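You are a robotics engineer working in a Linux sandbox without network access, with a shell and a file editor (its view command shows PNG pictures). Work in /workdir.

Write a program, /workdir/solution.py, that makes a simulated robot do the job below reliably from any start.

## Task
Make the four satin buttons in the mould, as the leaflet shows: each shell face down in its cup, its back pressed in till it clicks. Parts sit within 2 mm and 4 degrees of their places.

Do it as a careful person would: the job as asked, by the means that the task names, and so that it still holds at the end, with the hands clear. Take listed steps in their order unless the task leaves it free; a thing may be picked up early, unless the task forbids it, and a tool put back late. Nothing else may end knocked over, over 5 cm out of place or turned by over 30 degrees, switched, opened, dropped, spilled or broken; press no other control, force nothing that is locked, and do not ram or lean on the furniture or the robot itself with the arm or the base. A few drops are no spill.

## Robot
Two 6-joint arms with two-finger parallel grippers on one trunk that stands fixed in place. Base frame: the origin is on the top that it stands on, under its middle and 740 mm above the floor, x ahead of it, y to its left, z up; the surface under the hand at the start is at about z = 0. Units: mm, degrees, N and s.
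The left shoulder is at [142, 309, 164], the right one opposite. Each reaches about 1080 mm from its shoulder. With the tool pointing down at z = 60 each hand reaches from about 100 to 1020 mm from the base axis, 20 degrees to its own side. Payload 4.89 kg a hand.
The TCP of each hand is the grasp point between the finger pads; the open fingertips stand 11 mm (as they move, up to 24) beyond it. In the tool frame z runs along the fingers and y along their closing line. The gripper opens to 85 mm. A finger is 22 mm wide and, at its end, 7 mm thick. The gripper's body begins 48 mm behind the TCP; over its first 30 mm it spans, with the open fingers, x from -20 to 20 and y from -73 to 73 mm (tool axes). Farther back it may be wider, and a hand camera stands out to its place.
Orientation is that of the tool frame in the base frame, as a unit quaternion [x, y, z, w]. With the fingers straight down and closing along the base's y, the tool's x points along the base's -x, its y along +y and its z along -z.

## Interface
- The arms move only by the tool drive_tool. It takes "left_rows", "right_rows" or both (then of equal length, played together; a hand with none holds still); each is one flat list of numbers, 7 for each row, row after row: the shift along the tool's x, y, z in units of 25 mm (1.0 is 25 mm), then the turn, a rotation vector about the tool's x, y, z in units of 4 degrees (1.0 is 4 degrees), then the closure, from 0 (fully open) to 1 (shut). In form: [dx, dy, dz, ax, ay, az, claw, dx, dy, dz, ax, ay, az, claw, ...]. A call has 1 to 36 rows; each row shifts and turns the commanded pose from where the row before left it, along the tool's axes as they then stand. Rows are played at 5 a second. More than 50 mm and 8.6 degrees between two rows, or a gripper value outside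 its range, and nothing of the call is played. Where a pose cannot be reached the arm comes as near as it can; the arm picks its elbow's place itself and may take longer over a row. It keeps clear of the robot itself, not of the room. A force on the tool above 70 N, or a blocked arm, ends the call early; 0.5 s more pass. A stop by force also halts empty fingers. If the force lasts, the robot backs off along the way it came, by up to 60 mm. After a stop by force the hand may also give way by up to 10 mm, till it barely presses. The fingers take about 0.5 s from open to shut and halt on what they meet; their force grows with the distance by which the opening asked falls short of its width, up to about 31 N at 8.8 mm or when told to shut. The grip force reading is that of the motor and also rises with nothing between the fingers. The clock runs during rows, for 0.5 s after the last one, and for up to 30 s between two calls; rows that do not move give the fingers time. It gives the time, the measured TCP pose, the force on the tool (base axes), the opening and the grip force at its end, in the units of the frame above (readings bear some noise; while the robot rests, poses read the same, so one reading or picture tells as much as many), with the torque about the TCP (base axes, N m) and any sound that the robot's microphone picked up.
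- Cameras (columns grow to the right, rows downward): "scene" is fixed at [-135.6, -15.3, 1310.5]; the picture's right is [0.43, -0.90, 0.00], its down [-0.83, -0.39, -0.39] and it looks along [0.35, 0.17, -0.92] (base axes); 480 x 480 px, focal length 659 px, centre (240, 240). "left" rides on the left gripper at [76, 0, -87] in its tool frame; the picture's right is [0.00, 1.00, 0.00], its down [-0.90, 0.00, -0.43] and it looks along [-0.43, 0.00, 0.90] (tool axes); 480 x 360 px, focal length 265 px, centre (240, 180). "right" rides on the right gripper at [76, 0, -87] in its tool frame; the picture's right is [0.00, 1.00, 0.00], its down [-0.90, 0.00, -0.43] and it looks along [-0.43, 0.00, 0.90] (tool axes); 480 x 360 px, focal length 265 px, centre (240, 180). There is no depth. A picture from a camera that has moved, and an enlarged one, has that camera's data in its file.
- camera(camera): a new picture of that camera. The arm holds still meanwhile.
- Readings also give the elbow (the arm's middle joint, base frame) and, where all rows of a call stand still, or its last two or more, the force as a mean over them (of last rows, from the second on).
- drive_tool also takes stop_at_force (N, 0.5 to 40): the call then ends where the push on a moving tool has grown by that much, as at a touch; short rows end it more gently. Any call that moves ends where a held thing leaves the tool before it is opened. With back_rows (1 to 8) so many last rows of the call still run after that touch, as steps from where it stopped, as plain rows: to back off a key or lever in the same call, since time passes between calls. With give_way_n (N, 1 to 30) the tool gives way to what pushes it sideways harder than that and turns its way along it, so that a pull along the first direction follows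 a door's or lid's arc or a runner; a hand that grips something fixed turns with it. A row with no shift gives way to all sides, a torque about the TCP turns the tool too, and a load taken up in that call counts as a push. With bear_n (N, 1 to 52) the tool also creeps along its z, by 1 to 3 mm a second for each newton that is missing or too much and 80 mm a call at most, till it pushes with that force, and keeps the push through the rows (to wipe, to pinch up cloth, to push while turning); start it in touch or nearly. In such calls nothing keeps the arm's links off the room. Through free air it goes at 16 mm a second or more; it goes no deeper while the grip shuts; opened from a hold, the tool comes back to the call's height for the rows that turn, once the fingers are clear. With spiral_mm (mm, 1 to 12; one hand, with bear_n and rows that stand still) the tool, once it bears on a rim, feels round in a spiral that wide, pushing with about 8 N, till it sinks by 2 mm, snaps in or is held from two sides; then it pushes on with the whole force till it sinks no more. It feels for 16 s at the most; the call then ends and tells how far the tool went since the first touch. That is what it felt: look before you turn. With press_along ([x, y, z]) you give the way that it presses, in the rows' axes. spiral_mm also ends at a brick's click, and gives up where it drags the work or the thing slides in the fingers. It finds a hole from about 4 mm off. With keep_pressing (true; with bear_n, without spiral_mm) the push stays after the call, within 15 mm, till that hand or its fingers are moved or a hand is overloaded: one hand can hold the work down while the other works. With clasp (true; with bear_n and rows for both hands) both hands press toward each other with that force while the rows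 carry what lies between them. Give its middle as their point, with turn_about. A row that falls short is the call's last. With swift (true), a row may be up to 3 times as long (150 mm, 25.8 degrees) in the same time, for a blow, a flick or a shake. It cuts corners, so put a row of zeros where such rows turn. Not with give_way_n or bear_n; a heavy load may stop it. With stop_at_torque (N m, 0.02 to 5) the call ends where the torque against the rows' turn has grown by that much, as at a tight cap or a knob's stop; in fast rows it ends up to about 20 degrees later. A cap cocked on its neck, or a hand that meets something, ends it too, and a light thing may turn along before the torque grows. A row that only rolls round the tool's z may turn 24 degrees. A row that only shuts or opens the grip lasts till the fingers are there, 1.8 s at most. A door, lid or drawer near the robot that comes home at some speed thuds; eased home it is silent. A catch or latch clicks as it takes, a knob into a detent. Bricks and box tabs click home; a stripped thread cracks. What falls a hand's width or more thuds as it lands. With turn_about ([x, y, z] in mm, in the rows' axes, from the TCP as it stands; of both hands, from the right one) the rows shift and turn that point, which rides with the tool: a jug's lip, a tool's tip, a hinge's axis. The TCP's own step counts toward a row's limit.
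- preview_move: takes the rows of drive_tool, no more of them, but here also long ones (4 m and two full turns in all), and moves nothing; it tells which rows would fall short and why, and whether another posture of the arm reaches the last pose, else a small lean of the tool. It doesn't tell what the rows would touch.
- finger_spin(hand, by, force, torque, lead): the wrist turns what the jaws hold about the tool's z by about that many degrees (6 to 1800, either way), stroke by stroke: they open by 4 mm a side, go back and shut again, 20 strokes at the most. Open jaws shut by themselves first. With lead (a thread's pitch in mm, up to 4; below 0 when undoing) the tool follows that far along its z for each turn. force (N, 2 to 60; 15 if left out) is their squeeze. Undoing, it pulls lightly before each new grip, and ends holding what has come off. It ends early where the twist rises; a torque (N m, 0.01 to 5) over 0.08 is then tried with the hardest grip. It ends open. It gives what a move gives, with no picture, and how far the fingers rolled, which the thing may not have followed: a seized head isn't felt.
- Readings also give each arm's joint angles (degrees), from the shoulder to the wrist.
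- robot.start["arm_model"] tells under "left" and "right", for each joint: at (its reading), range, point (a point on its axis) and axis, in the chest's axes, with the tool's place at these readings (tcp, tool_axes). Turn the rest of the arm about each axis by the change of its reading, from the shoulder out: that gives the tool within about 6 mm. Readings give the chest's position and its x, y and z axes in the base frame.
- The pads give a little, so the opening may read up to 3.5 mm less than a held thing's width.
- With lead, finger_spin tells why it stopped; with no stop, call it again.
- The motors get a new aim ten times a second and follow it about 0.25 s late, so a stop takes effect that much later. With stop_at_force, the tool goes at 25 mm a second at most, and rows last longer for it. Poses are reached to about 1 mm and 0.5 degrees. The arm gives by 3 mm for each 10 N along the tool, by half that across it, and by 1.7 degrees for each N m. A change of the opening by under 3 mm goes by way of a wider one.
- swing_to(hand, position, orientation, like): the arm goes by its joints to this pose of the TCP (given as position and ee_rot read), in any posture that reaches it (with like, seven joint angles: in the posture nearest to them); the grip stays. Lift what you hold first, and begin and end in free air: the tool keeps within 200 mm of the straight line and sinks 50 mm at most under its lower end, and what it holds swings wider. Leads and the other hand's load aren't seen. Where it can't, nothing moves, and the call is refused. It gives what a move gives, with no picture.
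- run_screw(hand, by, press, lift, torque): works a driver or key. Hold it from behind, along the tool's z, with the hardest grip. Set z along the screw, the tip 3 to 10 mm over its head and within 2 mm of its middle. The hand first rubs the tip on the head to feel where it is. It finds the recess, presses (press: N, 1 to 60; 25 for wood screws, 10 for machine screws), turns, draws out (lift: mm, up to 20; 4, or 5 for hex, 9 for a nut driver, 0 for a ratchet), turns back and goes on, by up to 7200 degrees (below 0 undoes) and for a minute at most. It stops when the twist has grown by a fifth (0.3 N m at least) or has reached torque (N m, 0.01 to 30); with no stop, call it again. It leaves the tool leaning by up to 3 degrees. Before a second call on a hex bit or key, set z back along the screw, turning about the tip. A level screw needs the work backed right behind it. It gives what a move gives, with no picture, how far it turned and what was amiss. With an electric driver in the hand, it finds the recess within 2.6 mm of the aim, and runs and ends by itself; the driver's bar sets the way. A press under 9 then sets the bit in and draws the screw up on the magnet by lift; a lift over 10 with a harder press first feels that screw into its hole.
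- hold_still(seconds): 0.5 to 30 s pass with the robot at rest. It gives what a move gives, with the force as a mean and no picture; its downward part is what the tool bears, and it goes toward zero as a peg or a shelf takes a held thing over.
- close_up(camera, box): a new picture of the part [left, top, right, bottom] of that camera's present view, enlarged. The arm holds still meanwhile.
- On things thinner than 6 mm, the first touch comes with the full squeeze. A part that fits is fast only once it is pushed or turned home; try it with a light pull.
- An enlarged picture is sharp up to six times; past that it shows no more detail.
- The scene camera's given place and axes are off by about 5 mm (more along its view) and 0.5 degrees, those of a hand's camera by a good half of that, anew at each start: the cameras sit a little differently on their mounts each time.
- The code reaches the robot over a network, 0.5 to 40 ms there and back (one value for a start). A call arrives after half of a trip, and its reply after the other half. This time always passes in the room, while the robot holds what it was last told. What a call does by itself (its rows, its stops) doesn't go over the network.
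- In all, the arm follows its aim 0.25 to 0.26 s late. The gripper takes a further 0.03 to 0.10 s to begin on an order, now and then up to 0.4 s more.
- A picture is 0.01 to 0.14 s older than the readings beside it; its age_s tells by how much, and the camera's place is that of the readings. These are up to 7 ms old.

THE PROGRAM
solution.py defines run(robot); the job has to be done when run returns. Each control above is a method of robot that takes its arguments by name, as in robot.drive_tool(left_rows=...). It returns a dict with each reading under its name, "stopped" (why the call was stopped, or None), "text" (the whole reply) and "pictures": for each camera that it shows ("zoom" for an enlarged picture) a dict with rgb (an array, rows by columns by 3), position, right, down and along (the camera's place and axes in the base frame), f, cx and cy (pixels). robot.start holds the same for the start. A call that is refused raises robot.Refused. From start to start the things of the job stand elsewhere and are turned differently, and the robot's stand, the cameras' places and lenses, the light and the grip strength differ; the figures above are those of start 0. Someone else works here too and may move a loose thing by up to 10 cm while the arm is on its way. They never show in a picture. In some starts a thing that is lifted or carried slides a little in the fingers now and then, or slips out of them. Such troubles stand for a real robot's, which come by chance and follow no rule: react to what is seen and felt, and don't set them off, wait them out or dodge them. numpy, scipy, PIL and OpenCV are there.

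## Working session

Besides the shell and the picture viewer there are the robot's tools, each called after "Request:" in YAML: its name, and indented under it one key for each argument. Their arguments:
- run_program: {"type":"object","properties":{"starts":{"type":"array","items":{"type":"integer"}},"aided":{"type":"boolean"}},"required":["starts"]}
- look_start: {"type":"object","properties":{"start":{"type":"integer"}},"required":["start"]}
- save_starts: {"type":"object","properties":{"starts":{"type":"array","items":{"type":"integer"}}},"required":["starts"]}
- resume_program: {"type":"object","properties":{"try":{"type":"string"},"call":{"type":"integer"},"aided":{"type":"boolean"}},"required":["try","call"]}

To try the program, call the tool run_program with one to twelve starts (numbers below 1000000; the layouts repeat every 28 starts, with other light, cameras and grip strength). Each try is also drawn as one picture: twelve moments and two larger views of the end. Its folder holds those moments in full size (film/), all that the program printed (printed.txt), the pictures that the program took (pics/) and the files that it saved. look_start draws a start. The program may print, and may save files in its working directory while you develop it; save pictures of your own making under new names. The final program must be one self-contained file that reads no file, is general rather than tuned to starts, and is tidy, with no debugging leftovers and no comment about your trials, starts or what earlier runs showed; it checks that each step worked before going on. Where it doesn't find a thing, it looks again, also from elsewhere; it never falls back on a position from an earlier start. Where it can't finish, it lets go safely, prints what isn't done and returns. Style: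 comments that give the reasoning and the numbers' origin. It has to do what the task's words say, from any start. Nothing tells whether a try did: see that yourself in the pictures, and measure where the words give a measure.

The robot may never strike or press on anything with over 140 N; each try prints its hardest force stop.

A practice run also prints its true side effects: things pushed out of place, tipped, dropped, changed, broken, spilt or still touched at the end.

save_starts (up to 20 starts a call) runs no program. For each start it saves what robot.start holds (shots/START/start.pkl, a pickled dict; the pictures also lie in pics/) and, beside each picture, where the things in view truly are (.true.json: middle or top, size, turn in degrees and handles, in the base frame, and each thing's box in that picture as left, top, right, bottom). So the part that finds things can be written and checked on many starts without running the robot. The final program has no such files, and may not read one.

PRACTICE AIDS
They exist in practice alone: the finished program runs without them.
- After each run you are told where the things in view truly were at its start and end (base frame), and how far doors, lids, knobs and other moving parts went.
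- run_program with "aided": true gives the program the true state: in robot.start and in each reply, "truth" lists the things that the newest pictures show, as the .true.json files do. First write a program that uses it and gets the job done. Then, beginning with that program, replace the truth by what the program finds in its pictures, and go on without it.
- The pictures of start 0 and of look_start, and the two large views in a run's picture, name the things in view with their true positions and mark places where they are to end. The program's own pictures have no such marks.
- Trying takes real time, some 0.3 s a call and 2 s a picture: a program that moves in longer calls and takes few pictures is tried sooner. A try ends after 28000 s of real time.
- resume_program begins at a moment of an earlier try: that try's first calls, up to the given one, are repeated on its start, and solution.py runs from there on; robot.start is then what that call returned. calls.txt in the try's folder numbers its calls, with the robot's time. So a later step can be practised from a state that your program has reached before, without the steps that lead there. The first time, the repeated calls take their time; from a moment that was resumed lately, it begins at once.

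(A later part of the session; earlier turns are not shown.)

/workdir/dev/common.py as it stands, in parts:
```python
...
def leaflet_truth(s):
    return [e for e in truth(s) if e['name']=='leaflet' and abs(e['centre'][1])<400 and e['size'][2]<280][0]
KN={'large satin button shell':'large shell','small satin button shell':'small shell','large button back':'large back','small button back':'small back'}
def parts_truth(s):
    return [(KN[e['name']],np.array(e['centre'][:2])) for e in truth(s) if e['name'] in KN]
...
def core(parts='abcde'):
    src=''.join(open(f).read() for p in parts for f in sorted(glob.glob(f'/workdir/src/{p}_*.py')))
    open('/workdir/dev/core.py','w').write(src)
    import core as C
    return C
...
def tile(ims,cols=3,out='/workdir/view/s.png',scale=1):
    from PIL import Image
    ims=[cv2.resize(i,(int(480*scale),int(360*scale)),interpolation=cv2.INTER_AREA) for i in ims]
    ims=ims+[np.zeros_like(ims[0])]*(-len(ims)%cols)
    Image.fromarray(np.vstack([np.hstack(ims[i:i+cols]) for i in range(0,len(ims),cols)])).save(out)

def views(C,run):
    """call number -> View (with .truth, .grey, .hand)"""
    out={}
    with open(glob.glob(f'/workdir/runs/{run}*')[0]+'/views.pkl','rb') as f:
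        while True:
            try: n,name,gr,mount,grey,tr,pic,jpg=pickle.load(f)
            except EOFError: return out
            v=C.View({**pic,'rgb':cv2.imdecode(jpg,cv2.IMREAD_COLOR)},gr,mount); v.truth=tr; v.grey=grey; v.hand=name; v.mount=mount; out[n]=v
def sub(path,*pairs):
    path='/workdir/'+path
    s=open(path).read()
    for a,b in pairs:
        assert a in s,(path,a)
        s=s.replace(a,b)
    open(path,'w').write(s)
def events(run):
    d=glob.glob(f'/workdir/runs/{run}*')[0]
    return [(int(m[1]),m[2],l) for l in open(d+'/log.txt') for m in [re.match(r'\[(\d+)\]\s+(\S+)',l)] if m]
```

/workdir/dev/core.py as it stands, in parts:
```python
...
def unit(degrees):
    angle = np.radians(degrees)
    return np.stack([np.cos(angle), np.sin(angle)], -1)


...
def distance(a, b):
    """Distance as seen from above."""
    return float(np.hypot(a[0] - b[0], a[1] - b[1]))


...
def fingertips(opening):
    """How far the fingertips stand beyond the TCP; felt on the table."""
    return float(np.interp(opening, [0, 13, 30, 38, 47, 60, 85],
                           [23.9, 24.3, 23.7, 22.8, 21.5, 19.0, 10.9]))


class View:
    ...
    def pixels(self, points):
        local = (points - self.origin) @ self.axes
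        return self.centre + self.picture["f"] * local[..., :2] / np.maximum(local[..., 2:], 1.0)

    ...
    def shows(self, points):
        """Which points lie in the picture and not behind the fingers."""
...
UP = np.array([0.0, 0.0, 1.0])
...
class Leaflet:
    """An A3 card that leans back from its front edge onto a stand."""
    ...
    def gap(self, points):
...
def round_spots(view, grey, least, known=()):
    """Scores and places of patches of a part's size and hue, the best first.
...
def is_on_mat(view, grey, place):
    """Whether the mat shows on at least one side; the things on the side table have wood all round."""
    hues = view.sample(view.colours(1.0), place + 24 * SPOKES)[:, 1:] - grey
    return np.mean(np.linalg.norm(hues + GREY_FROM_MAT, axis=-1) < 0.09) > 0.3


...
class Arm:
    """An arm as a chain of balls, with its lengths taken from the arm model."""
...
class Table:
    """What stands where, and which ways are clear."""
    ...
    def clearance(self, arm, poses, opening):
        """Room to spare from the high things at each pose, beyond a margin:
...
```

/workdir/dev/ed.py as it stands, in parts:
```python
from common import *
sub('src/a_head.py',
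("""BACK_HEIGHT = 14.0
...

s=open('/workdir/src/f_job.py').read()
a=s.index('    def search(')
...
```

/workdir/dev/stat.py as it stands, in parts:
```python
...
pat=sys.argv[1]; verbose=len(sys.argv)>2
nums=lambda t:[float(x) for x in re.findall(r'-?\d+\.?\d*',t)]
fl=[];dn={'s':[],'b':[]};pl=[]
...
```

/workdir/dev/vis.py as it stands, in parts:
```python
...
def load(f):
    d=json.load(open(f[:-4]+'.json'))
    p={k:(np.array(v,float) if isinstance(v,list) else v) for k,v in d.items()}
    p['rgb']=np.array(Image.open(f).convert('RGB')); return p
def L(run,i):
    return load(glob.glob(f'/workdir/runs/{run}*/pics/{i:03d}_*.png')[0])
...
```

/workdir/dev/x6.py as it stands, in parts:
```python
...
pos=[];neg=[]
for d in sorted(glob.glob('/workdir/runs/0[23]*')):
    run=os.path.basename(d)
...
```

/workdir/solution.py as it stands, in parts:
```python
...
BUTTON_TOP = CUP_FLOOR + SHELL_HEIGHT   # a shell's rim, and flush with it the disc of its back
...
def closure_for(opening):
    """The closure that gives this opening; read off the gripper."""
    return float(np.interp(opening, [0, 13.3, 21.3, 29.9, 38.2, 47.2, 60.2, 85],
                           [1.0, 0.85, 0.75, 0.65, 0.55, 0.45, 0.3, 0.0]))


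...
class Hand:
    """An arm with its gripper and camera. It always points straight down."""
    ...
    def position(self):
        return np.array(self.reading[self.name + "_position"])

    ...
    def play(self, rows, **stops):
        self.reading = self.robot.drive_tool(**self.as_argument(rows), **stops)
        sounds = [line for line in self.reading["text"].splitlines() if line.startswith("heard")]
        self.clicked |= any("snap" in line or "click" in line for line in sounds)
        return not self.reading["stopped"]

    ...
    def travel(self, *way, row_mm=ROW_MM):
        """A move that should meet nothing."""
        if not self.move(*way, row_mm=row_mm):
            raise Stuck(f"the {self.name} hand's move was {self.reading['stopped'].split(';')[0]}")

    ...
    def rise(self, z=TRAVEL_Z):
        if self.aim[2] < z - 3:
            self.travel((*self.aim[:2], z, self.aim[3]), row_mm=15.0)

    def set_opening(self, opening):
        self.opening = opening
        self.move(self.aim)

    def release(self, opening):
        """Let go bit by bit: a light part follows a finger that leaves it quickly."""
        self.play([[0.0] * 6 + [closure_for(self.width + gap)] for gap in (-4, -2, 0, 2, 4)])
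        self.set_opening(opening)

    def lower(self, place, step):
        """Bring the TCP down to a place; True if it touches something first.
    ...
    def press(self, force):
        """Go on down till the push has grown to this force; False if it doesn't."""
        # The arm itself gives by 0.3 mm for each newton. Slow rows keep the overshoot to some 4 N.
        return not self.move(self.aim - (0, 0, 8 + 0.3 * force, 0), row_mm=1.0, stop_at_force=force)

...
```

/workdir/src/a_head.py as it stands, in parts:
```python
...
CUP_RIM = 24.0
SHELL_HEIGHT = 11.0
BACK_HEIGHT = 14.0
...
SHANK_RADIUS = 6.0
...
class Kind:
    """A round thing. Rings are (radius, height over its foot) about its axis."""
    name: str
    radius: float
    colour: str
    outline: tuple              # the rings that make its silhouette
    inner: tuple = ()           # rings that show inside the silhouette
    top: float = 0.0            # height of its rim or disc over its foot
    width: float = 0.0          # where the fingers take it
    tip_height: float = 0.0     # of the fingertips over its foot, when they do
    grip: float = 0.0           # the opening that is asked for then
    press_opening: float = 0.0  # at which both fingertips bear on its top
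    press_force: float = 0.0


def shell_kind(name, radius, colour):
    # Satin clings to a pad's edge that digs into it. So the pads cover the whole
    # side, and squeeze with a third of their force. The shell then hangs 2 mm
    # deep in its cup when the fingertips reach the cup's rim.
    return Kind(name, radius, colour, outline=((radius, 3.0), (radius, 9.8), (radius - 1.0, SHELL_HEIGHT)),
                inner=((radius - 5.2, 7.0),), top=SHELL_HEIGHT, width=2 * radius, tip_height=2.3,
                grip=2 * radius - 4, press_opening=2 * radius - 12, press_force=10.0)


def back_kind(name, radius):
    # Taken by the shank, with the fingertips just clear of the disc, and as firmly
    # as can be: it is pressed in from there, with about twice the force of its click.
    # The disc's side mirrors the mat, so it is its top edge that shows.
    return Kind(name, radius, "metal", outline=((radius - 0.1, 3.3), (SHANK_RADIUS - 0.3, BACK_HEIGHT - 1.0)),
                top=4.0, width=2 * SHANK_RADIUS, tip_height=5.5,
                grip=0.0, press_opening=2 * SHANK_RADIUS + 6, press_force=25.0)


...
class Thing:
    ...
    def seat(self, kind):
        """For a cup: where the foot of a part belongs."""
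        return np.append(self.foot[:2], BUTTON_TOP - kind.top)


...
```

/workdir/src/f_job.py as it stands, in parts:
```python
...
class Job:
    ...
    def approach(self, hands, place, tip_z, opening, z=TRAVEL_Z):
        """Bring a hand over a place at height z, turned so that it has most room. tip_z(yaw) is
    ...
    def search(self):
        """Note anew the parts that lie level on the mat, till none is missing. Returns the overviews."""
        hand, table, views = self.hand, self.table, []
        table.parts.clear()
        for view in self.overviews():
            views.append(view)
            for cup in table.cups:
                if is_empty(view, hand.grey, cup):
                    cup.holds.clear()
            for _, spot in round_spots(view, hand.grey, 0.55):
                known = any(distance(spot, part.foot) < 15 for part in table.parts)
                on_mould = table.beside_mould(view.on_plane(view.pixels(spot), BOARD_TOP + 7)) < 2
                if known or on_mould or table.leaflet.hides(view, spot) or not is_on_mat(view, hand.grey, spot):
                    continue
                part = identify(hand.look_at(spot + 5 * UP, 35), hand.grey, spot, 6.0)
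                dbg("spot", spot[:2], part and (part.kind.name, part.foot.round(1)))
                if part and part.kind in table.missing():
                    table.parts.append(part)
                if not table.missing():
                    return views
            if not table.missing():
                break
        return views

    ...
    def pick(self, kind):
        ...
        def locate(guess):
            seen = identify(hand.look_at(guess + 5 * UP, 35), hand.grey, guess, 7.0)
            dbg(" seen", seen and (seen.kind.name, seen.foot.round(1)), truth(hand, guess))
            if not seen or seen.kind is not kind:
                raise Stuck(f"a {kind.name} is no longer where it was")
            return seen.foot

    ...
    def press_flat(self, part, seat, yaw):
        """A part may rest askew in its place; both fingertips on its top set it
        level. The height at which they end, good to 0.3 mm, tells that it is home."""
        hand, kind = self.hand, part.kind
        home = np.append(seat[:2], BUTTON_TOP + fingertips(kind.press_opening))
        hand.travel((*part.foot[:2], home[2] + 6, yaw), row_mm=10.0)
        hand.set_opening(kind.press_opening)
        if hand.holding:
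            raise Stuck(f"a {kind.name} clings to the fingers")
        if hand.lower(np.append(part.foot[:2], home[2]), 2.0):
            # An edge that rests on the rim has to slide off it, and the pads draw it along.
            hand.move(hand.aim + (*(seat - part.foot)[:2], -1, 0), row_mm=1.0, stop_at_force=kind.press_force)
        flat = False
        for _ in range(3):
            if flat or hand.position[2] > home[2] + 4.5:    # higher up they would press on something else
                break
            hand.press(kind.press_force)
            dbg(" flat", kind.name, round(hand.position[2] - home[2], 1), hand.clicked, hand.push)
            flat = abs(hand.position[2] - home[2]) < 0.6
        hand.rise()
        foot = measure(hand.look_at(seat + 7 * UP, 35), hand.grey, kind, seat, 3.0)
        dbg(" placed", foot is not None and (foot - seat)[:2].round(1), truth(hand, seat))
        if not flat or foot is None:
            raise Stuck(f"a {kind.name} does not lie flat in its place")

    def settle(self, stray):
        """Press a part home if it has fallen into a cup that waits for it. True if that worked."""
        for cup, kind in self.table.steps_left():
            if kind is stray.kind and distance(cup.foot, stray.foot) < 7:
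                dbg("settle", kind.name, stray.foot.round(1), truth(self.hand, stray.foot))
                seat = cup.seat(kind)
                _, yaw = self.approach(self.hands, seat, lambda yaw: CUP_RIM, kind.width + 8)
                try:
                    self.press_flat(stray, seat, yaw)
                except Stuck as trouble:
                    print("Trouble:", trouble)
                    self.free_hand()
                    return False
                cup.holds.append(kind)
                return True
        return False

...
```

```bash
cd /workdir/dev; cat > x7.py <<'E'
from common import *
C=core()
ims=[]
for run,p,lo,hi in (('034_start100',np.array([12,-46,5.]),171,210),('034_start110',np.array([90,68,5.]),26,62)):
    vs=views(C,run)
    for n,v in vs.items():
        if lo<n<hi and v.picture['f']<300 and v.gripper[0][2]>300:
            u=v.pixels(p); im=v.picture['rgb'].copy()
            cv2.circle(im,tuple(int(x) for x in u),18,(255,0,0),1)
            sp=[(round(float(s),2)) for s,q in C.round_spots(v,v.grey,0.1) if C.distance(q,p)<15]
            cv2.putText(im,f'{n} {v.hand} {sp}',(3,14),0,0.5,(255,255,0),1,cv2.LINE_AA)
            ims.append(im)
print(len(ims)); tile(ims[:16],4,scale=0.85)
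E
python3 x7.py
```

```text
14
```

View /workdir/view/s.png

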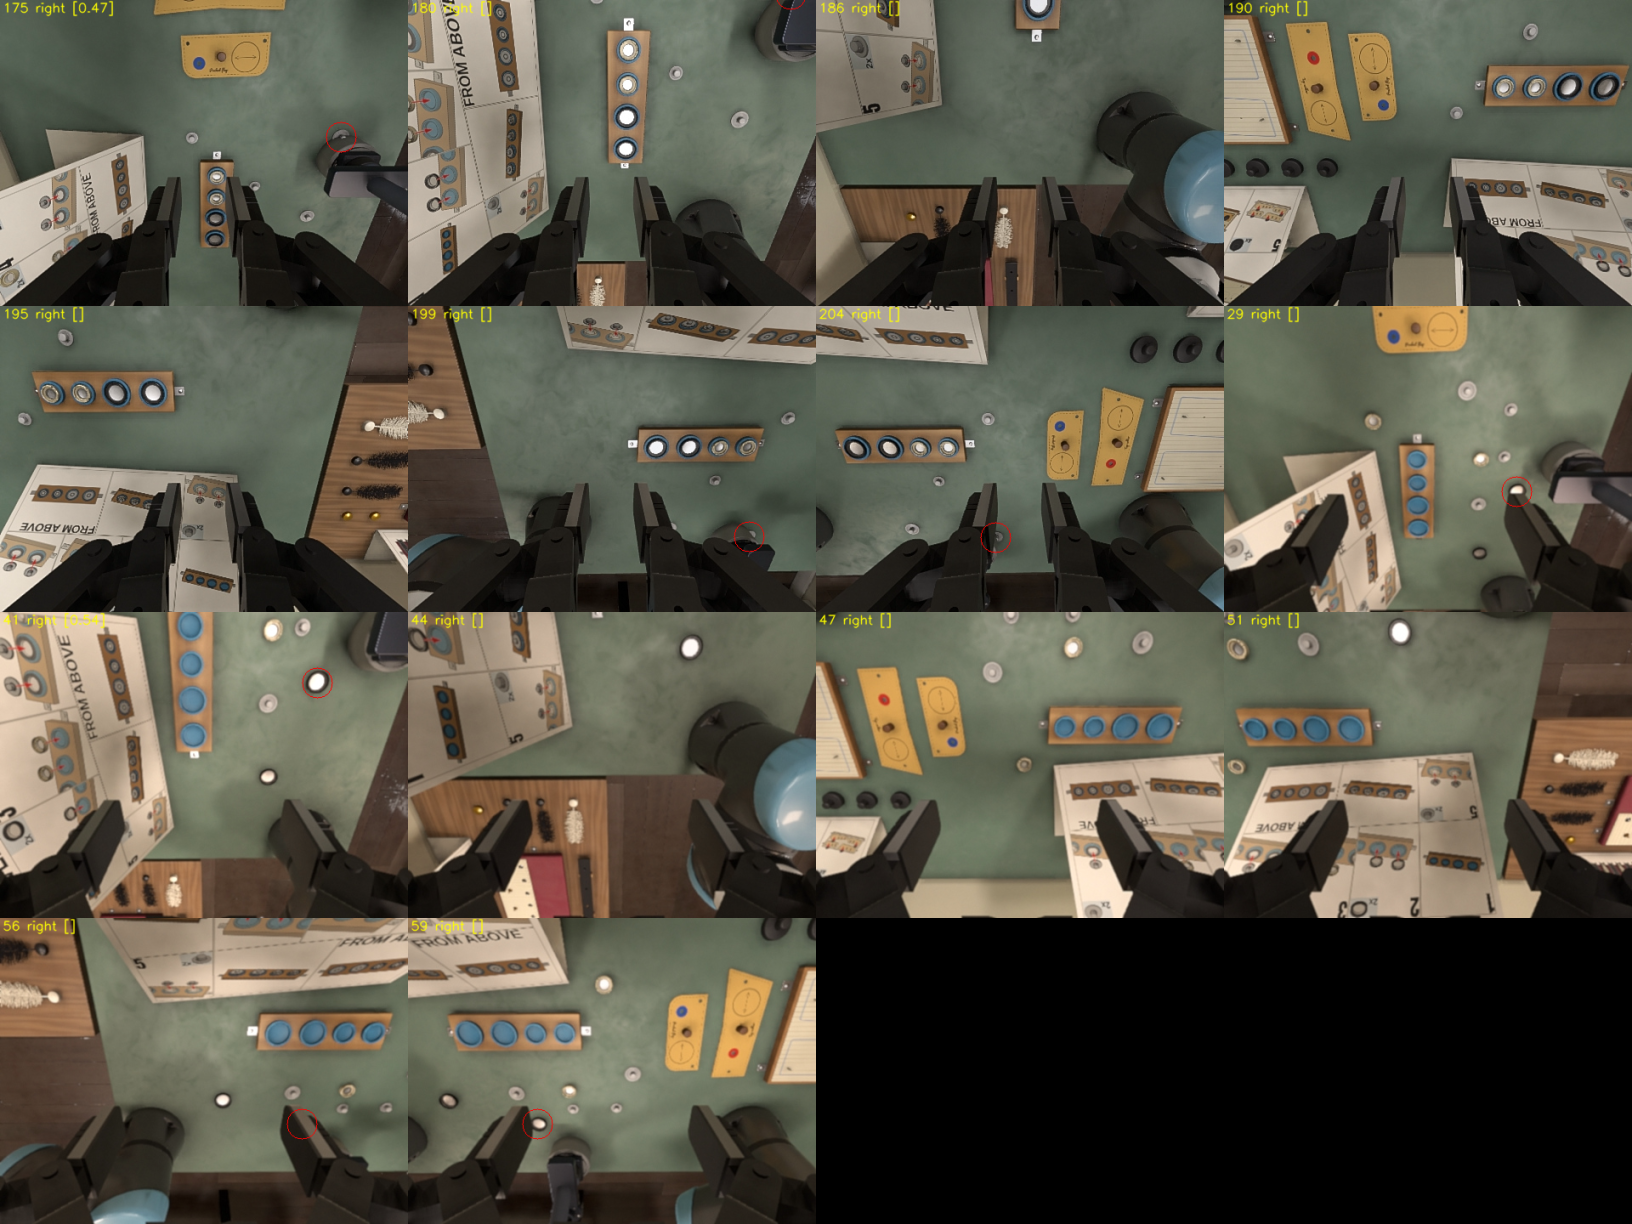

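```bash
cd /workdir/dev; cat > x8.py <<'E'
from common import *
C=core()
vs=views(C,'034_start100'); p=np.array([12,-46,5.]); ims=[]
for n,v in vs.items():
    if n>171 and v.shows(p[None])[0] and v.picture['f']<300 and len(ims)<6:
        u=v.pixels(p).astype(int)
        if u[1]<25: continue
        im=cv2.copyMakeBorder(v.picture['rgb'],60,60,80,80,0)[u[1]+15:u[1]+105,u[0]+20:u[0]+140]
        ims.append(cv2.resize(cv2.convertScaleAbs(im,alpha=1.6),(480,360),interpolation=cv2.INTER_CUBIC))
tile(ims,3)
E
python3 x8.py; grep -h "fall short" -r ../runs/*/moves.txt | cut -c1-300 | sort | uniq | head -8; cat ../start0/pics/000_scene.json | head -30
```

```text
{"position": [-135.6, -15.3, 1310.5], "right": [0.4283, -0.9036, 0.0], "down": [-0.8325, -0.3946, -0.3889], "along": [0.3514, 0.1666, -0.9213], "f": 659.4, "cx": 240.0, "cy": 240.0, "age_s": 0.12}
```

View /workdir/view/s.png

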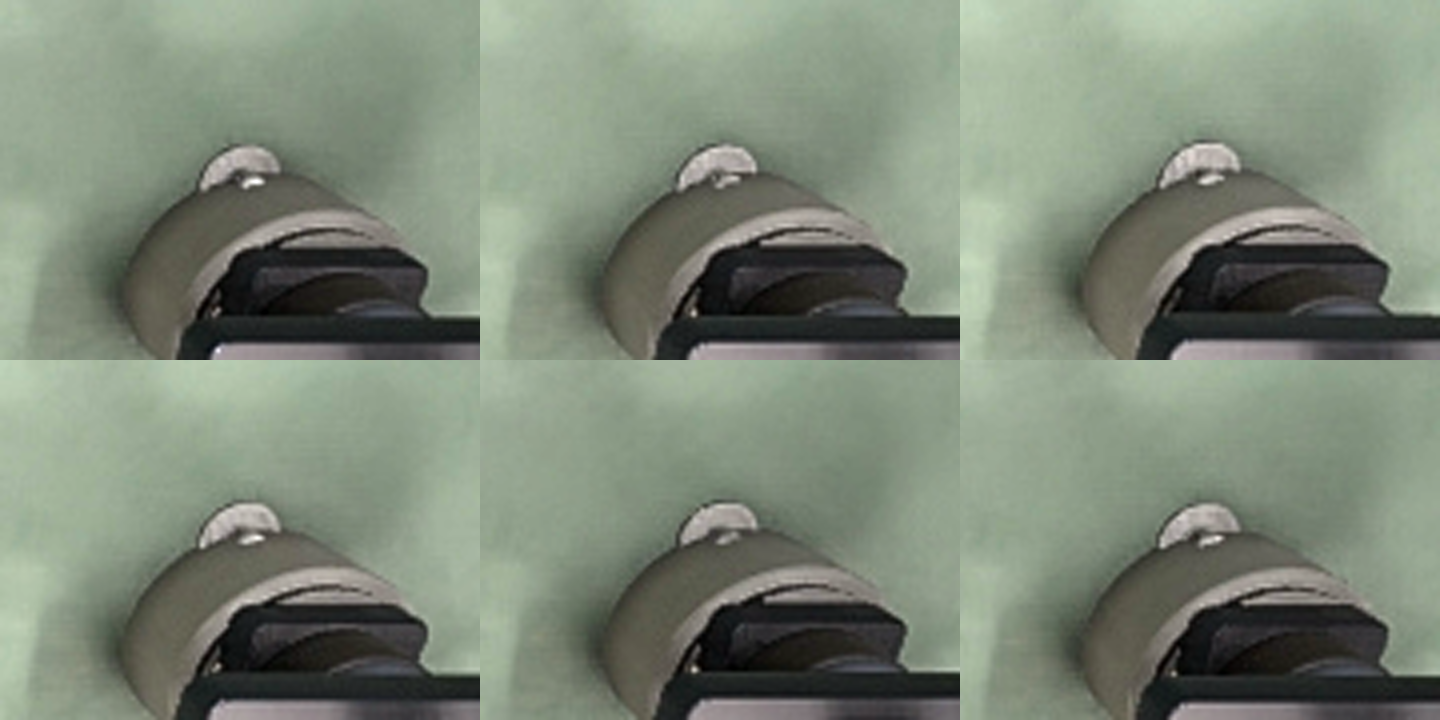

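```bash
cd /workdir/dev; ls ../shots | wc -l; cat > x9.py <<'E'
from common import *
import pickle
# real moves seen so far
for d in sorted(glob.glob('/workdir/runs/0[23]*')):
    run=os.path.basename(d)
    if not os.path.exists(d+'/views.pkl'): continue
    ev=events(run)
    if any(e=='DROP' for _,e,_ in ev): continue
    for i,(n,e,l) in enumerate(ev):
        if e=='TROUBLE' and 'no longer' in l:
            pk=[x for x in ev[:i] if x[1]=='pick'][-1][2]; kind=' '.join(pk.split()[2:4])
            a=np.array([float(x) for x in re.findall(r'-?\d+\.?\d*',pk[pk.index(kind):])][:2])
            C=core(); vs=views(C,run)
            before={tuple(t['centre']) for k,v in vs.items() if k<n-6 and v.truth for t in v.truth if KN.get(t['name'])==kind}
            after={tuple(t['centre']) for k,v in vs.items() if n<k<n+40 and v.truth for t in v.truth if KN.get(t['name'])==kind and t['centre'][2]<8}
            new=[p for p in after if all(np.hypot(p[0]-q[0],p[1]-q[1])>5 for q in before)]
            print(run,kind,a,new[:1],[round(np.hypot(*(np.array(p[:2])-a))) for p in new[:1]], 'pick no',len([x for x in ev[:i] if x[1]=='pick']))
E
python3 x9.py; python3 - <<'E'
import pickle,numpy as np
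for s in list(range(0,6))+list(range(28,34)):
    st=pickle.load(open(f'/workdir/shots/{s}/start.pkl','rb'))
    print(s,[np.round(np.array(st['arm_model'][k]['point'][0])+st['chest position']).tolist() for k in('left','right')])
E
```

```text
40
030_start87 large shell [145.5  91. ] [(82.0, 137.0, 6.0)] [78] pick no 1
030_start89 large shell [141.  -76.4] [(130.0, -162.0, 6.0)] [86] pick no 1
030_start90 small shell [237.4 301.9] [(186.0, 286.0, 6.0)] [54] pick no 4
030_start92 large shell [378.1 279.3] [(415.0, 219.0, 6.0)] [71] pick no 1
030_start95 large shell [404.7  80.6] [(378.0, 38.0, 6.0)] [50] pick no 1
030_start98 large shell [113.9  66.5] [(92.0, 117.0, 6.0)] [55] pick no 2
034_start100 large back [ 94.7 -15.1] [(12.0, -46.0, 7.0)] [88] pick no 5
034_start103 large shell [205.8 172.6] [(162.0, 121.0, 6.0)] [68] pick no 2
034_start107 large shell [284.7 333.5] [(237.0, 310.0, 6.0)] [53] pick no 2
0 [[60.0, 420.0, 164.0], [60.0, -420.0, 164.0]]
1 [[60.0, 420.0, 164.0], [60.0, -420.0, 164.0]]
2 [[60.0, 420.0, 164.0], [60.0, -420.0, 164.0]]
3 [[60.0, 420.0, 164.0], [60.0, -420.0, 164.0]]
4 [[60.0, 420.0, 164.0], [60.0, -420.0, 164.0]]
5 [[60.0, 420.0, 164.0], [60.0, -420.0, 164.0]]
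28 [[60.0, 420.0, 164.0], [60.0, -420.0, 164.0]]
29 [[60.0, 420.0, 164.0], [60.0, -420.0, 164.0]]
30 [[60.0, 420.0, 164.0], [60.0, -420.0, 164.0]]
31 [[60.0, 420.0, 164.0], [60.0, -420.0, 164.0]]
32 [[60.0, 420.0, 164.0], [60.0, -420.0, 164.0]]
33 [[60.0, 420.0, 164.0], [60.0, -420.0, 164.0]]
```

```bash
cd /workdir/dev; cat > x10.py <<'E'
from common import *
import pickle
C=core()
rng=np.random.default_rng(0)
st=pickle.load(open('/workdir/shots/0/start.pkl','rb'))
arms={k:C.Arm(k,st['arm_model'][k],np.array(st['chest position'])) for k in('left','right')}
KIND={k.name:k for k in C.SHELLS+C.BACKS}
bad=[];tot=0
for s in range(28):
    T=C.Table(arms); L=leaflet_truth(s)
    head=L['yaw']+90
    T.leaflet=C.Leaflet(np.array(L['centre'][:2])-96.5*C.unit(head),head)
    ps=parts_truth(s)
    for name,p in ps:
        kind=KIND[name]
        for _ in range(12):
            q=p+rng.uniform(50,100)*C.unit(rng.uniform(0,360)); q3=np.append(q,0)
            if T.leaflet.gap(q3)<kind.radius+10: continue
            tot+=1; op=kind.width+14; best=-99
            for arm in arms.values():
                yaws=arm.yaws(q3)
                lo=np.array([(*q,kind.tip_height+C.fingertips(op),y) for y in yaws]); hi=lo.copy(); hi[:,2]=76
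                best=max(best,np.minimum(T.clearance(arm,lo,op),T.clearance(arm,hi,op)).max())
            if best<=0: bad.append((s,name,q.round().tolist(),round(best),round(np.hypot(*q)),round(np.hypot(q[0]-60,q[1]-420)),round(float(T.leaflet.gap(q3)/np.sin(np.arctan2(265,135))))))
print(len(bad),tot)
for b in bad: print(b)
E
python3 x10.py
```

```text
60 2431
(0, 'large shell', [69.0, 317.0], -28, 324, 104, 361)
(0, 'large shell', [165.0, 416.0], -27, 447, 105, 271)
(0, 'large shell', [104.0, 313.0], -17, 330, 115, 326)
(2, 'small back', [15.0, -1.0], -5, 15, 423, 430)
(2, 'small back', [29.0, -14.0], 0, 32, 436, 415)
(3, 'small shell', [28.0, 5.0], -1, 29, 416, 452)
(3, 'small shell', [14.0, 6.0], -5, 15, 417, 466)
(3, 'small shell', [7.0, 17.0], -4, 19, 406, 471)
(6, 'large back', [437.0, 272.0], -1, 515, 405, 46)
(7, 'large shell', [258.0, 489.0], -99, 553, 210, 239)
(8, 'large shell', [188.0, 514.0], -99, 547, 159, 370)
(8, 'large shell', [251.0, 538.0], -99, 594, 225, 342)
(8, 'large shell', [164.0, 498.0], -99, 524, 130, 379)
(8, 'large shell', [161.0, 397.0], -29, 429, 103, 335)
(8, 'large shell', [205.0, 526.0], -99, 564, 179, 365)
(8, 'large shell', [263.0, 539.0], -6, 599, 235, 335)
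(8, 'small shell', [187.0, 433.0], -4, 472, 128, 324)
(8, 'small shell', [284.0, 483.0], -7, 560, 233, 275)
(8, 'small shell', [208.0, 486.0], -99, 529, 162, 335)
(8, 'small back', [259.0, 485.0], -99, 550, 210, 295)
(10, 'large shell', [87.0, 326.0], -34, 337, 98, 375)
(10, 'large shell', [131.0, 385.0], -53, 407, 79, 336)
(10, 'large shell', [158.0, 393.0], -30, 423, 102, 311)
(10, 'small shell', [155.0, 479.0], -99, 503, 112, 347)
(10, 'small shell', [260.0, 457.0], -99, 526, 204, 244)
(10, 'small shell', [225.0, 481.0], -99, 531, 176, 288)
(10, 'small shell', [170.0, 435.0], -21, 467, 111, 313)
(10, 'small shell', [269.0, 470.0], -99, 541, 215, 245)
(10, 'small shell', [157.0, 406.0], -34, 435, 98, 315)
(10, 'small shell', [140.0, 428.0], -52, 450, 80, 338)
(10, 'small shell', [118.0, 426.0], -73, 443, 59, 359)
(11, 'small shell', [455.0, -114.0], -5, 469, 665, 31)
(12, 'large back', [98.0, 296.0], -2, 312, 130, 337)
(13, 'small shell', [109.0, 377.0], -67, 393, 65, 384)
(13, 'small shell', [84.0, 352.0], -60, 362, 72, 402)
(13, 'small shell', [40.0, 299.0], -9, 302, 123, 433)
(13, 'small shell', [31.0, 337.0], -44, 339, 88, 451)
(13, 'small shell', [144.0, 333.0], -11, 363, 121, 339)
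(13, 'small shell', [117.0, 359.0], -49, 378, 83, 372)
(13, 'small shell', [506.0, -75.0], -15, 511, 666, 44)
(14, 'large back', [58.0, 294.0], -6, 300, 126, 327)
(14, 'large back', [82.0, 310.0], -20, 321, 112, 303)
(14, 'large back', [93.0, 297.0], -5, 311, 127, 293)
(16, 'large shell', [182.0, 399.0], -8, 439, 124, 251)
(16, 'large shell', [102.0, 332.0], -34, 347, 98, 326)
(16, 'large shell', [125.0, 385.0], -59, 405, 73, 307)
(16, 'large shell', [181.0, 401.0], -10, 440, 123, 252)
(16, 'large shell', [120.0, 321.0], -16, 342, 116, 308)
(16, 'large shell', [146.0, 358.0], -27, 387, 105, 284)
(16, 'large back', [22.0, -23.0], 0, 32, 444, 387)
(18, 'small shell', [154.0, 329.0], -1, 363, 131, 319)
(18, 'small shell', [47.0, 292.0], -4, 296, 128, 423)
(18, 'small back', [145.0, 335.0], -12, 365, 120, 329)
(24, 'small shell', [275.0, 521.0], -3, 589, 237, 252)
(26, 'large shell', [10.0, 15.0], -5, 18, 409, 380)
(26, 'large shell', [89.0, 301.0], -10, 314, 122, 281)
(26, 'large shell', [80.0, 296.0], -6, 306, 126, 291)
(26, 'large shell', [106.0, 308.0], -11, 326, 121, 264)
(26, 'small shell', [462.0, -69.0], -9, 467, 633, 51)
(27, 'large shell', [474.0, 303.0], -1, 562, 430, 49)
```

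```bash
cd /workdir/dev; ls -t e*.py r*.py | head -3; cat r10.py | head -60; sed -n '292,299p' ../runs/034_start99/calls.txt | cut -c1-200; sed -n '292,299p' ../runs/034_start99/moves.txt | cut -c1-200; grep calibrated ../runs/034_start99/log.txt; grep approach ../runs/034_start99/log.txt | tail -3
```

```text
e10.py
e11.py
r10.py
import sys,glob,re,collections,numpy as np
D=collections.defaultdict(list)
for f in glob.glob(f'/workdir/runs/{sys.argv[1]}*/res.txt'):
    for l in open(f):
        if l.startswith('lost'): print(l.strip()[:200]); continue
        D[' '.join(l.split()[:5])].append([float(x) for x in l.split()[5:]])
for k in sorted(D): a=np.array(D[k]); print(k,a[:,:3].mean(0).round(1),len(a),"wmin",a[:,1].min(),"fmin",a[:,2].min(),np.sort(np.abs(a[:,3]))[::-1][:10])
292 324.2 s drive_tool
293 327.0 s drive_tool
294 328.4 s drive_tool
295 328.4 s close_up
296 328.5 s preview_move
297 330.2 s drive_tool
298 331.5 s drive_tool
299 332.6 s drive_tool
292 drive_tool 4 [310.0, 83.2, 53.2] [-1.5, -0.3, 2.1] 17.3 0.0 324.2 []
293 drive_tool 18 [310.2, 83.2, 53.2] [0.0, -0.7, 3.6] 17.8 0.3 327.0 ["stopped in row 11 (right hand): the force on the tool changed by as much as was asked; the commanded pose now lies on the row's 
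294 drive_tool 4 [310.0, 83.0, 75.2] [-0.8, 0.0, -0.2] 17.3 0.2 328.4 []
295 close_up 0 None None None None None ['2.88 times; it has an f, cx and cy of its own']
296 preview_move 1 None None None None None ['every row is in reach']
297 drive_tool 6 [311.0, 260.7, 78.5] [-0.1, -0.3, -0.6] 20.5 0.1 330.2 []
298 drive_tool 4 [310.3, 260.4, 60.8] [-0.3, -0.2, -0.6] 20.5 0.0 331.5 []
299 drive_tool 3 [310.3, 260.4, 60.8] [-0.8, -0.1, 1.5] 18.5 0.0 332.6 []
[25] calibrated 16 0.07 [-3.9900e+00 -3.0100e+01 -1.0936e+02  1.0000e-01 -1.2000e-01 -4.0000e-02] [[310.2, 260.2], [310.1, 195.9], [310.0, 137.6], [309.9, 83.3]]
[308]  approach right 50
[317]  approach right 53
[327]  approach right 56
```

```bash
cd /workdir; cat > dev/e12.py <<'E'


def run(robot):
    import pickle
    st = pickle.load(open("/workdir/shots/0/start.pkl", "rb"))
    class R:
        pass
    r = R(); r.start = {**st, **{k: v for k, v in robot.drive_tool(right_rows=[0, 0, 0, 0, 0, 0, closure_for(20)]).items() if k != "pictures"}}
    r.drive_tool = robot.drive_tool
    hand = Hand(r, "right"); hand.opening = 20.0
    yaw = hand.aim[3]
    for cup in ([309.9, 83.3], [310.0, 137.6]):
      for opening in (18.0, 16.0, 0.0):
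        for force in (8.0, 25.0):
          out = []
          for off in (0, 1.2, 2.0, 2.8, -2.0):
            at = np.array(cup) + off * unit(yaw + 90)
            top = (BUTTON_TOP if opening else 39.0) + fingertips(opening)
            hand.opening = 22.0 if opening else 0.0
            hand.travel((*at, 76, yaw))
            hand.travel((*at, top + 6, yaw), row_mm=10.0)
            hand.set_opening(opening)
            hand.lower(np.append(at, top), 2.0)
            hand.press(force)
            out.append((round((hand.position[:2] - cup) @ unit(yaw + 90), 1).item(), round(hand.position[2] - top, 1).item(), hand.width))
            if opening: hand.release(22.0) if hand.holding else None
            hand.rise()
          print(opening, force, out)
E
cat src/[a-e]_*.py dev/e12.py > solution.py
```

```text
(no output)
```

Request:
resume_program:
  try: "034_start99"
  call: 295
  aided: true

```text
start 99: the program ran to its end; ended at 964 s after 486 calls; force stops 0; side effects: none; picture: runs/035_start99/film.png
truly, at the start (base frame, mm): large satin button shell middle [217.0, 188.0, 6.0], turned -74.0 degrees; large satin button shell middle [175.0, 58.0, 6.0], turned 69.0 degrees; small satin button shell middle [368.0, 356.0, 6.0], turned -102.0 degrees; small satin button shell middle [195.0, 251.0, 6.0], turned -21.0 degrees; large button back middle [367.0, -3.0, 7.0], turned -114.0 degrees; large button back middle [137.0, 166.0, 7.0], turned 77.0 degrees; small button back middle [285.0, -38.0, 7.0], turned 17.0 degrees; small button back middle [243.0, 45.0, 7.0], turned 26.0 degrees; leaflet middle [512.0, 173.0, 133.0], turned -90.0 degrees; flap template middle [300.0, -145.0, 11.0], turned -178.0 degrees; gold cuff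 button middle [595.0, 685.0, 6.0], turned 90.0 degrees; cloth weight middle [480.0, -265.0, 15.0], turned 90.0 degrees; black ostrich plume middle [526.0, 722.0, 6.0], turned 179.0 degrees; black ostrich plume middle [448.0, 722.0, 6.0], turned -178.0 degrees; collar template middle [315.0, -250.0, 11.0], turned 2.0 degrees; white ostrich plume middle [378.0, 722.0, 6.0], turned 177.0 degrees
truly, at the end (base frame, mm): large satin button shell middle [310.0, 260.0, 24.0], turned -73.0 degrees; large satin button shell middle [310.0, 196.0, 24.0], turned 70.0 degrees; small satin button shell middle [310.0, 138.0, 24.0], turned -63.0 degrees; small satin button shell middle [310.0, 84.0, 24.0], turned -32.0 degrees; large button back middle [310.0, 260.0, 32.0], turned -111.0 degrees; large button back middle [310.0, 196.0, 32.0], turned 76.0 degrees; small button back middle [310.0, 84.0, 32.0], turned 11.0 degrees; small button back middle [310.0, 138.0, 32.0], turned 29.0 degrees; leaflet middle [512.0, 173.0, 133.0], turned -90.0 degrees; flap template middle [300.0, -145.0, 11.0], turned -178.0 degrees; collar template middle [315.0, -250.0, 11.0], turned 2.0 degrees
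18.0 8.0 [(0.3, 0.2, 18.4), (1.1, 0.3, 18.4), (1.6, 0.2, 18.4), (2.3, 0.2, 18.5), (-2.0, 0.1, 18.2)]
18.0 25.0 [(-0.2, 0.1, 17.8), (0.5, -0.0, 17.4), (2.0, -0.0, 17.9), (2.9, 0.1, 17.9), (-2.1, 0.2, 17.5)]
16.0 8.0 [(0.1, 0.2, 16.1), (1.1, 0.2, 15.9), (1.8, 0.3, 16.0), (2.4, 0.2, 16.1), (-1.7, 0.2, 16.2)]
16.0 25.0 [(-0.5, 0.0, 16.0), (1.1, 0.2, 15.9), (2.1, 0.2, 15.6), (2.6, 0.2, 16.1), (-2.3, 0.2, 16.1)]
0.0 8.0 [(0.3, -0.5, 0.0), (1.7, -0.4, 0.0), (1.4, -0.5, 0.0), (2.9, -0.4, 0.0), (-1.9, -0.3, 0.0)]
0.0 25.0 [(-0.3, -0.7, 0.0), (0.9, -0.4, 0.0), (1.9, -0.5, 0.0), (3.6, -0.3, 0.0), (-1.9, -0.6, 0.0)]
18.0 8.0 [(0.1, 0.3, 18.2), (1.2, 0.1, 17.9), (2.0, 0.3, 18.0), (2.7, 0.4, 17.9), (-1.9, 0.3, 18.1)]
18.0 25.0 [(0.2, 0.3, 17.9), (1.7, 0.2, 18.0), (2.2, 0.3, 17.9), (2.6, 0.1, 18.2), (-1.5, 0.1, 18.0)]
16.0 8.0 [(0.5, -0.1, 16.0), (1.7, 0.2, 16.1), (2.0, 0.3, 16.1), (2.1, 0.0, 16.1), (-1.2, 0.2, 16.0)]
16.0 25.0 [(0.1, 0.1, 16.1), (0.8, 0.1, 16.1), (1.7, 0.1, 16.0), (2.4, 0.1, 15.7), (-1.9, 0.0, 16.2)]
0.0 8.0 [(0.7, -0.4, 0.1), (1.1, -0.4, 0.1), (2.3, -0.4, 0.1), (2.6, -0.3, 0.1), (-2.1, -0.5, 0.1)]
0.0 25.0 [(0.0, -0.4, 0.1), (1.1, -0.5, 0.1), (2.2, -0.5, 0.1), (3.3, -0.3, 0.1), (-2.2, -0.5, 0.1)]
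```

```bash
cd /workdir; cat > dev/e13.py <<'E'


def run(robot):
    import pickle
    st = pickle.load(open("/workdir/shots/0/start.pkl", "rb"))
    class R:
        pass
    r = R(); r.start = {**st, **{k: v for k, v in robot.start.items() if k != "pictures"}}
    r.drive_tool = robot.drive_tool
    hand = Hand(r, "right"); hand.opening = 18.0
    yaw = hand.aim[3]
    cup = np.array([309.4, -16.5])
    print(hand.position, hand.width)
    t = robot.close_up(camera="right", box=[160, 130, 320, 250]).get("truth")
    print([(x["name"], x["centre"], x["tilt"], x["yaw"]) for x in t if "small" in x["name"]])
    for k in range(12):
        hand.play([[0, 0, 0.04, 0, 0, 0, closure_for(18)]])
        print(hand.position, hand.width, hand.reading["right_wrist_force"], hand.reading["right_grasp_force"], hand.reading["right_moment"])
    t = robot.close_up(camera="right", box=[160, 130, 320, 250]).get("truth")
    print([(x["name"], x["centre"], x["tilt"], x["yaw"]) for x in t if "small" in x["name"]])
E
cat src/[a-e]_*.py dev/e13.py > solution.py
```

```text
(no output)
```

Request:
resume_program:
  try: "034_start109"
  call: 334
  aided: true

```text
start 109: the program ran to its end; ended at 383 s after 14 calls; force stops 0; side effects: bt shell2 is still touched; bt back2 is still touched; picture: runs/036_start109/film.png
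truly, at the start (base frame, mm): large satin button shell middle [382.0, 201.0, 6.0], turned 31.0 degrees; large satin button shell middle [487.0, -108.0, 6.0], turned -169.0 degrees; small satin button shell middle [392.0, -59.0, 6.0], turned -68.0 degrees; large button back middle [235.0, 122.0, 7.0], turned -44.0 degrees; large button back middle [133.0, -13.0, 7.0], turned -67.0 degrees; small button back middle [202.0, 60.0, 7.0], turned 94.0 degrees; small button back middle [212.0, -8.0, 7.0], turned -79.0 degrees; leaflet middle [557.0, 163.0, 133.0], turned -84.0 degrees; gold cuff button middle [595.0, 585.0, 6.0], turned 90.0 degrees; black ostrich plume middle [526.0, 622.0, 6.0], turned 179.0 degrees; black ostrich plume middle [448.0, 622.0, 6.0], turned -178.0 degrees; white ostrich plume middle [378.0, 622.0, 6.0], turned 177.0 degrees; cloth weight middle [480.0, -365.0, 15.0], turned 90.0 degrees; flap template middle [300.0, -245.0, 11.0], turned -178.0 degrees
truly, at the end (base frame, mm): large satin button shell middle [310.0, 96.0, 24.0], turned 29.0 degrees; large satin button shell middle [310.0, 160.0, 24.0], turned -172.0 degrees; small satin button shell middle [310.0, -16.0, 23.0], turned -67.0 degrees; small satin button shell middle [310.0, 38.0, 24.0], turned -100.0 degrees; large button back middle [310.0, 96.0, 32.0], turned -47.0 degrees; large button back middle [310.0, 160.0, 32.0], turned -67.0 degrees; small button back middle [310.0, -16.0, 32.0], turned 97.0 degrees; small button back middle [310.0, 38.0, 32.0], turned -79.0 degrees; flap template middle [300.0, -245.0, 11.0], turned -178.0 degrees; leaflet middle [557.0, 163.0, 133.0], turned -84.0 degrees; collar template middle [315.0, -350.0, 11.0], turned 2.0 degrees
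[308.9 -17.4  53.1] 18.4
[('small satin button shell', [310.0, -16.0, 24.0], 0, -68.0), ('small satin button shell', [310.0, 38.0, 24.0], 0, -100.0), ('small button back', [310.0, -16.0, 32.0], 0, 97.0), ('small button back', [310.0, 38.0, 32.0], 0, -79.0)]
[308.9 -17.4  53. ] 18.4 [-0.5, -0.1, 3.4] 0.8 [0.0, 0.0, 0.0]
[308.9 -17.3  53. ] 18.4 [-0.8, -0.7, 5.3] 0.1 [0.02, -0.01, 0.02]
[309.  -17.3  52.9] 18.4 [-1.3, -2.2, 8.0] 0.3 [-0.02, 0.05, 0.0]
[309.1 -17.2  52.9] 18.4 [-1.2, -1.2, 7.7] 0.4 [0.0, 0.03, -0.03]
[309.2 -17.1  52.9] 18.4 [-2.5, -1.6, 10.6] 0.1 [-0.06, 0.02, 0.0]
[309.4 -16.9  52.8] 18.4 [-2.5, -1.9, 13.6] 1.1 [-0.05, 0.05, 0.0]
[309.6 -16.3  52.8] 18.4 [-1.5, -0.2, 14.9] 1.1 [-0.07, 0.08, -0.03]
[309.7 -16.4  52.9] 15.9 [-1.7, -1.0, 18.7] 7.3 [-0.06, 0.06, -0.02]
[309.9 -16.4  52.8] 15.9 [-3.4, -0.9, 21.4] 6.9 [-0.05, 0.09, -0.01]
[310.  -16.3  52.8] 15.9 [-3.0, -1.3, 24.9] 6.8 [-0.05, 0.1, 0.01]
[310.4 -16.1  52.7] 15.9 [-5.1, -0.9, 28.7] 6.9 [-0.11, 0.17, -0.02]
[310.3 -16.   52.7] 15.9 [-0.7, -0.7, 31.3] 6.4 [-0.07, 0.07, -0.03]
[('small satin button shell', [310.0, -16.0, 23.0], 0, -67.0), ('small satin button shell', [310.0, 38.0, 24.0], 0, -100.0), ('small button back', [310.0, -16.0, 32.0], 0, 97.0), ('small button back', [310.0, 38.0, 32.0], 0, -79.0)]
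```

```bash
cd /workdir/dev; python3 - <<'E'
from common import *
sub('src/a_head.py',
('''    press_opening: float = 0.0  # at which both fingertips bear on its top
''','''    press_height: float = 0.0   # over its foot, of where the fingertips press it home
    press_opening: float = 0.0
'''),
('''    # deep in its cup when the fingertips reach the cup's rim.
''','''    # deep in its cup when the fingertips reach the cup's rim; they press it home by its own rim.
'''),
("grip=2 * radius - 4, press_opening=2 * radius - 12, press_force=10.0)","grip=2 * radius - 4, press_height=SHELL_HEIGHT, press_opening=2 * radius - 12, press_force=10.0)"),
('''    # as can be: it is pressed in from there, with about twice the force of its click.
''','''    # as can be: it is pressed in from there, with about twice the force of its click.
    # Shut fingers then press on the shank's top, where they have no edge to catch on.
'''),
("grip=0.0, press_opening=2 * SHANK_RADIUS + 6, press_force=25.0)","grip=0.0, press_height=BACK_HEIGHT - 0.4, press_opening=0.0, press_force=25.0)"))
sub('src/f_job.py',
('''        """A part may rest askew in its place; both fingertips on its top set it
        level.''','''        """A part may rest askew in its place; the fingertips on its top set it
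        level.'''),
("home = np.append(seat[:2], BUTTON_TOP + fingertips(kind.press_opening))","home = seat + (kind.press_height + fingertips(kind.press_opening)) * UP"),
('''            flat = abs(hand.position[2] - home[2]) < 0.6
        hand.rise()
''','''            flat = abs(hand.position[2] - home[2]) < 0.6
        if hand.holding:
            hand.release(hand.width + 8)
        hand.rise()
'''),
("_, yaw = self.approach(self.hands, seat, lambda yaw: CUP_RIM, kind.width + 8)\n                try","_, yaw = self.approach(self.hands, seat, lambda yaw: CUP_RIM, kind.press_opening)\n                try"),
("round_spots(view, hand.grey, 0.55)","round_spots(view, hand.grey, 0.4)"),
)
E
cat > x11.py <<'E'
from common import *
C=core()
best={}; junk=[]
for d in sorted(glob.glob('/workdir/runs/03[04]*')+glob.glob('/workdir/runs/02[0-4]*')):
    run=os.path.basename(d)
    if not os.path.exists(d+'/views.pkl'): continue
    vs=views(C,run); seen=0; nj=0
    for n,v in vs.items():
        if v.grey is None or v.gripper[0][2]<300 or v.picture['f']>300 or not v.truth: continue
        seen+=1
        if seen>3: break
        sp=C.round_spots(v,v.grey,0.2)
        for t in v.truth:
            if t['name'] in KN and t['centre'][2]<8:
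                p=np.array(t['centre'])
                if v.shows(p*(1,1,0)+22*C.SPOKES).mean()>0.9:
                    s=max([s for s,q in sp if C.distance(q,p)<15],default=0)
                    best.setdefault((run,t['name'],tuple(t['centre'])),[]).append(round(float(s),2))
        for s,q in sp:
            if s>0.4 and C.is_on_mat(v,v.grey,q) and not any(t['name'] in KN and C.distance(t['centre'],q)<15 for t in v.truth): junk.append((round(float(s),2),q[:2].tolist()))
print(len(best))
for k,v in sorted(best.items(),key=lambda kv:max(kv[1]))[:14]: print(k,v)
print(len(junk),sorted(junk)[::-1][::6])
E
python3 x11.py
```

```text
241
('034_start100', 'large button back', (12.0, -46.0, 7.0)) [0.47]
('034_start110', 'large satin button shell', (90.0, 68.0, 6.0)) [0.54]
('030_start92', 'large satin button shell', (204.0, 459.0, 6.0)) [0.61]
('034_start106', 'small satin button shell', (302.0, 228.0, 6.0)) [0.76]
('030_start94', 'small satin button shell', (207.0, 400.0, 6.0)) [0.8]
('030_start93', 'small satin button shell', (370.0, 197.0, 6.0)) [0.81]
('034_start108', 'large button back', (371.0, 238.0, 7.0)) [0.81]
('023_start75', 'small satin button shell', (308.0, 335.0, 6.0)) [0.83]
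('034_start110', 'small satin button shell', (179.0, -11.0, 6.0)) [0.83, 0.68]
('034_start101', 'small satin button shell', (372.0, 31.0, 6.0)) [0.85]
('020_start75', 'small satin button shell', (308.0, 335.0, 6.0)) [0.86]
('030_start95', 'small button back', (368.0, 185.0, 7.0)) [0.85, 0.86, 0.86]
('030_start97', 'small satin button shell', (96.0, 285.0, 6.0)) [0.86]
('030_start94', 'small satin button shell', (382.0, 394.0, 6.0)) [0.87]
369 [(0.81, [310.0, 44.0]), (0.79, [310.0, -54.0]), (0.78, [310.0, -56.0]), (0.77, [260.0, -6.0]), (0.75, [310.0, 42.0]), (0.74, [310.0, -56.0]), (0.72, [310.0, 42.0]), (0.7, [310.0, -6.0]), (0.68, [310.0, 202.0]), (0.66, [310.0, 202.0]), (0.64, [0.0, 90.0]), (0.62, [0.0, 182.0]), (0.61, [0.0, 84.0]), (0.59, [0.0, 84.0]), (0.57, [456.0, 290.0]), (0.56, [458.0, 180.0]), (0.56, [0.0, 80.0]), (0.55, [28.0, -28.0]), (0.54, [372.0, 382.0]), (0.54, [14.0, 294.0]), (0.53, [34.0, 44.0]), (0.52, [26.0, 36.0]), (0.51, [272.0, 494.0]), (0.51, [14.0, 286.0]), (0.5, [456.0, 140.0]), (0.5, [170.0, 494.0]), (0.5, [16.0, 308.0]), (0.5, [0.0, 38.0]), (0.49, [602.0, -98.0]), (0.49, [564.0, -22.0]), (0.49, [456.0, -232.0]), (0.49, [418.0, -42.0]), (0.49, [26.0, 46.0]), (0.48, [612.0, -10.0]), (0.48, [492.0, -48.0]), (0.48, [456.0, -56.0]), (0.48, [442.0, -104.0]), (0.48, [406.0, -18.0]), (0.48, [106.0, 374.0]), (0.48, [20.0, 34.0]), (0.47, [462.0, 338.0]), (0.47, [32.0, 26.0]), (0.47, [18.0, 36.0]), (0.46, [456.0, 244.0]), (0.46, [30.0, 32.0]), (0.46, [0.0, 38.0]), (0.45, [448.0, 420.0]), (0.45, [280.0, 590.0]), (0.45, [30.0, 20.0]), (0.44, [504.0, -234.0]), (0.44, [32.0, 356.0]), (0.43, [480.0, 400.0]), (0.43, [336.0, 304.0]), (0.43, [94.0, 486.0]), (0.42, [480.0, 268.0]), (0.42, [100.0, 476.0]), (0.41, [620.0, -90.0]), (0.41, [480.0, 286.0]), (0.41, [300.0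, 204.0]), (0.41, [118.0, 388.0]), (0.41, [0.0, -40.0]), (0.4, [114.0, 542.0])]
```

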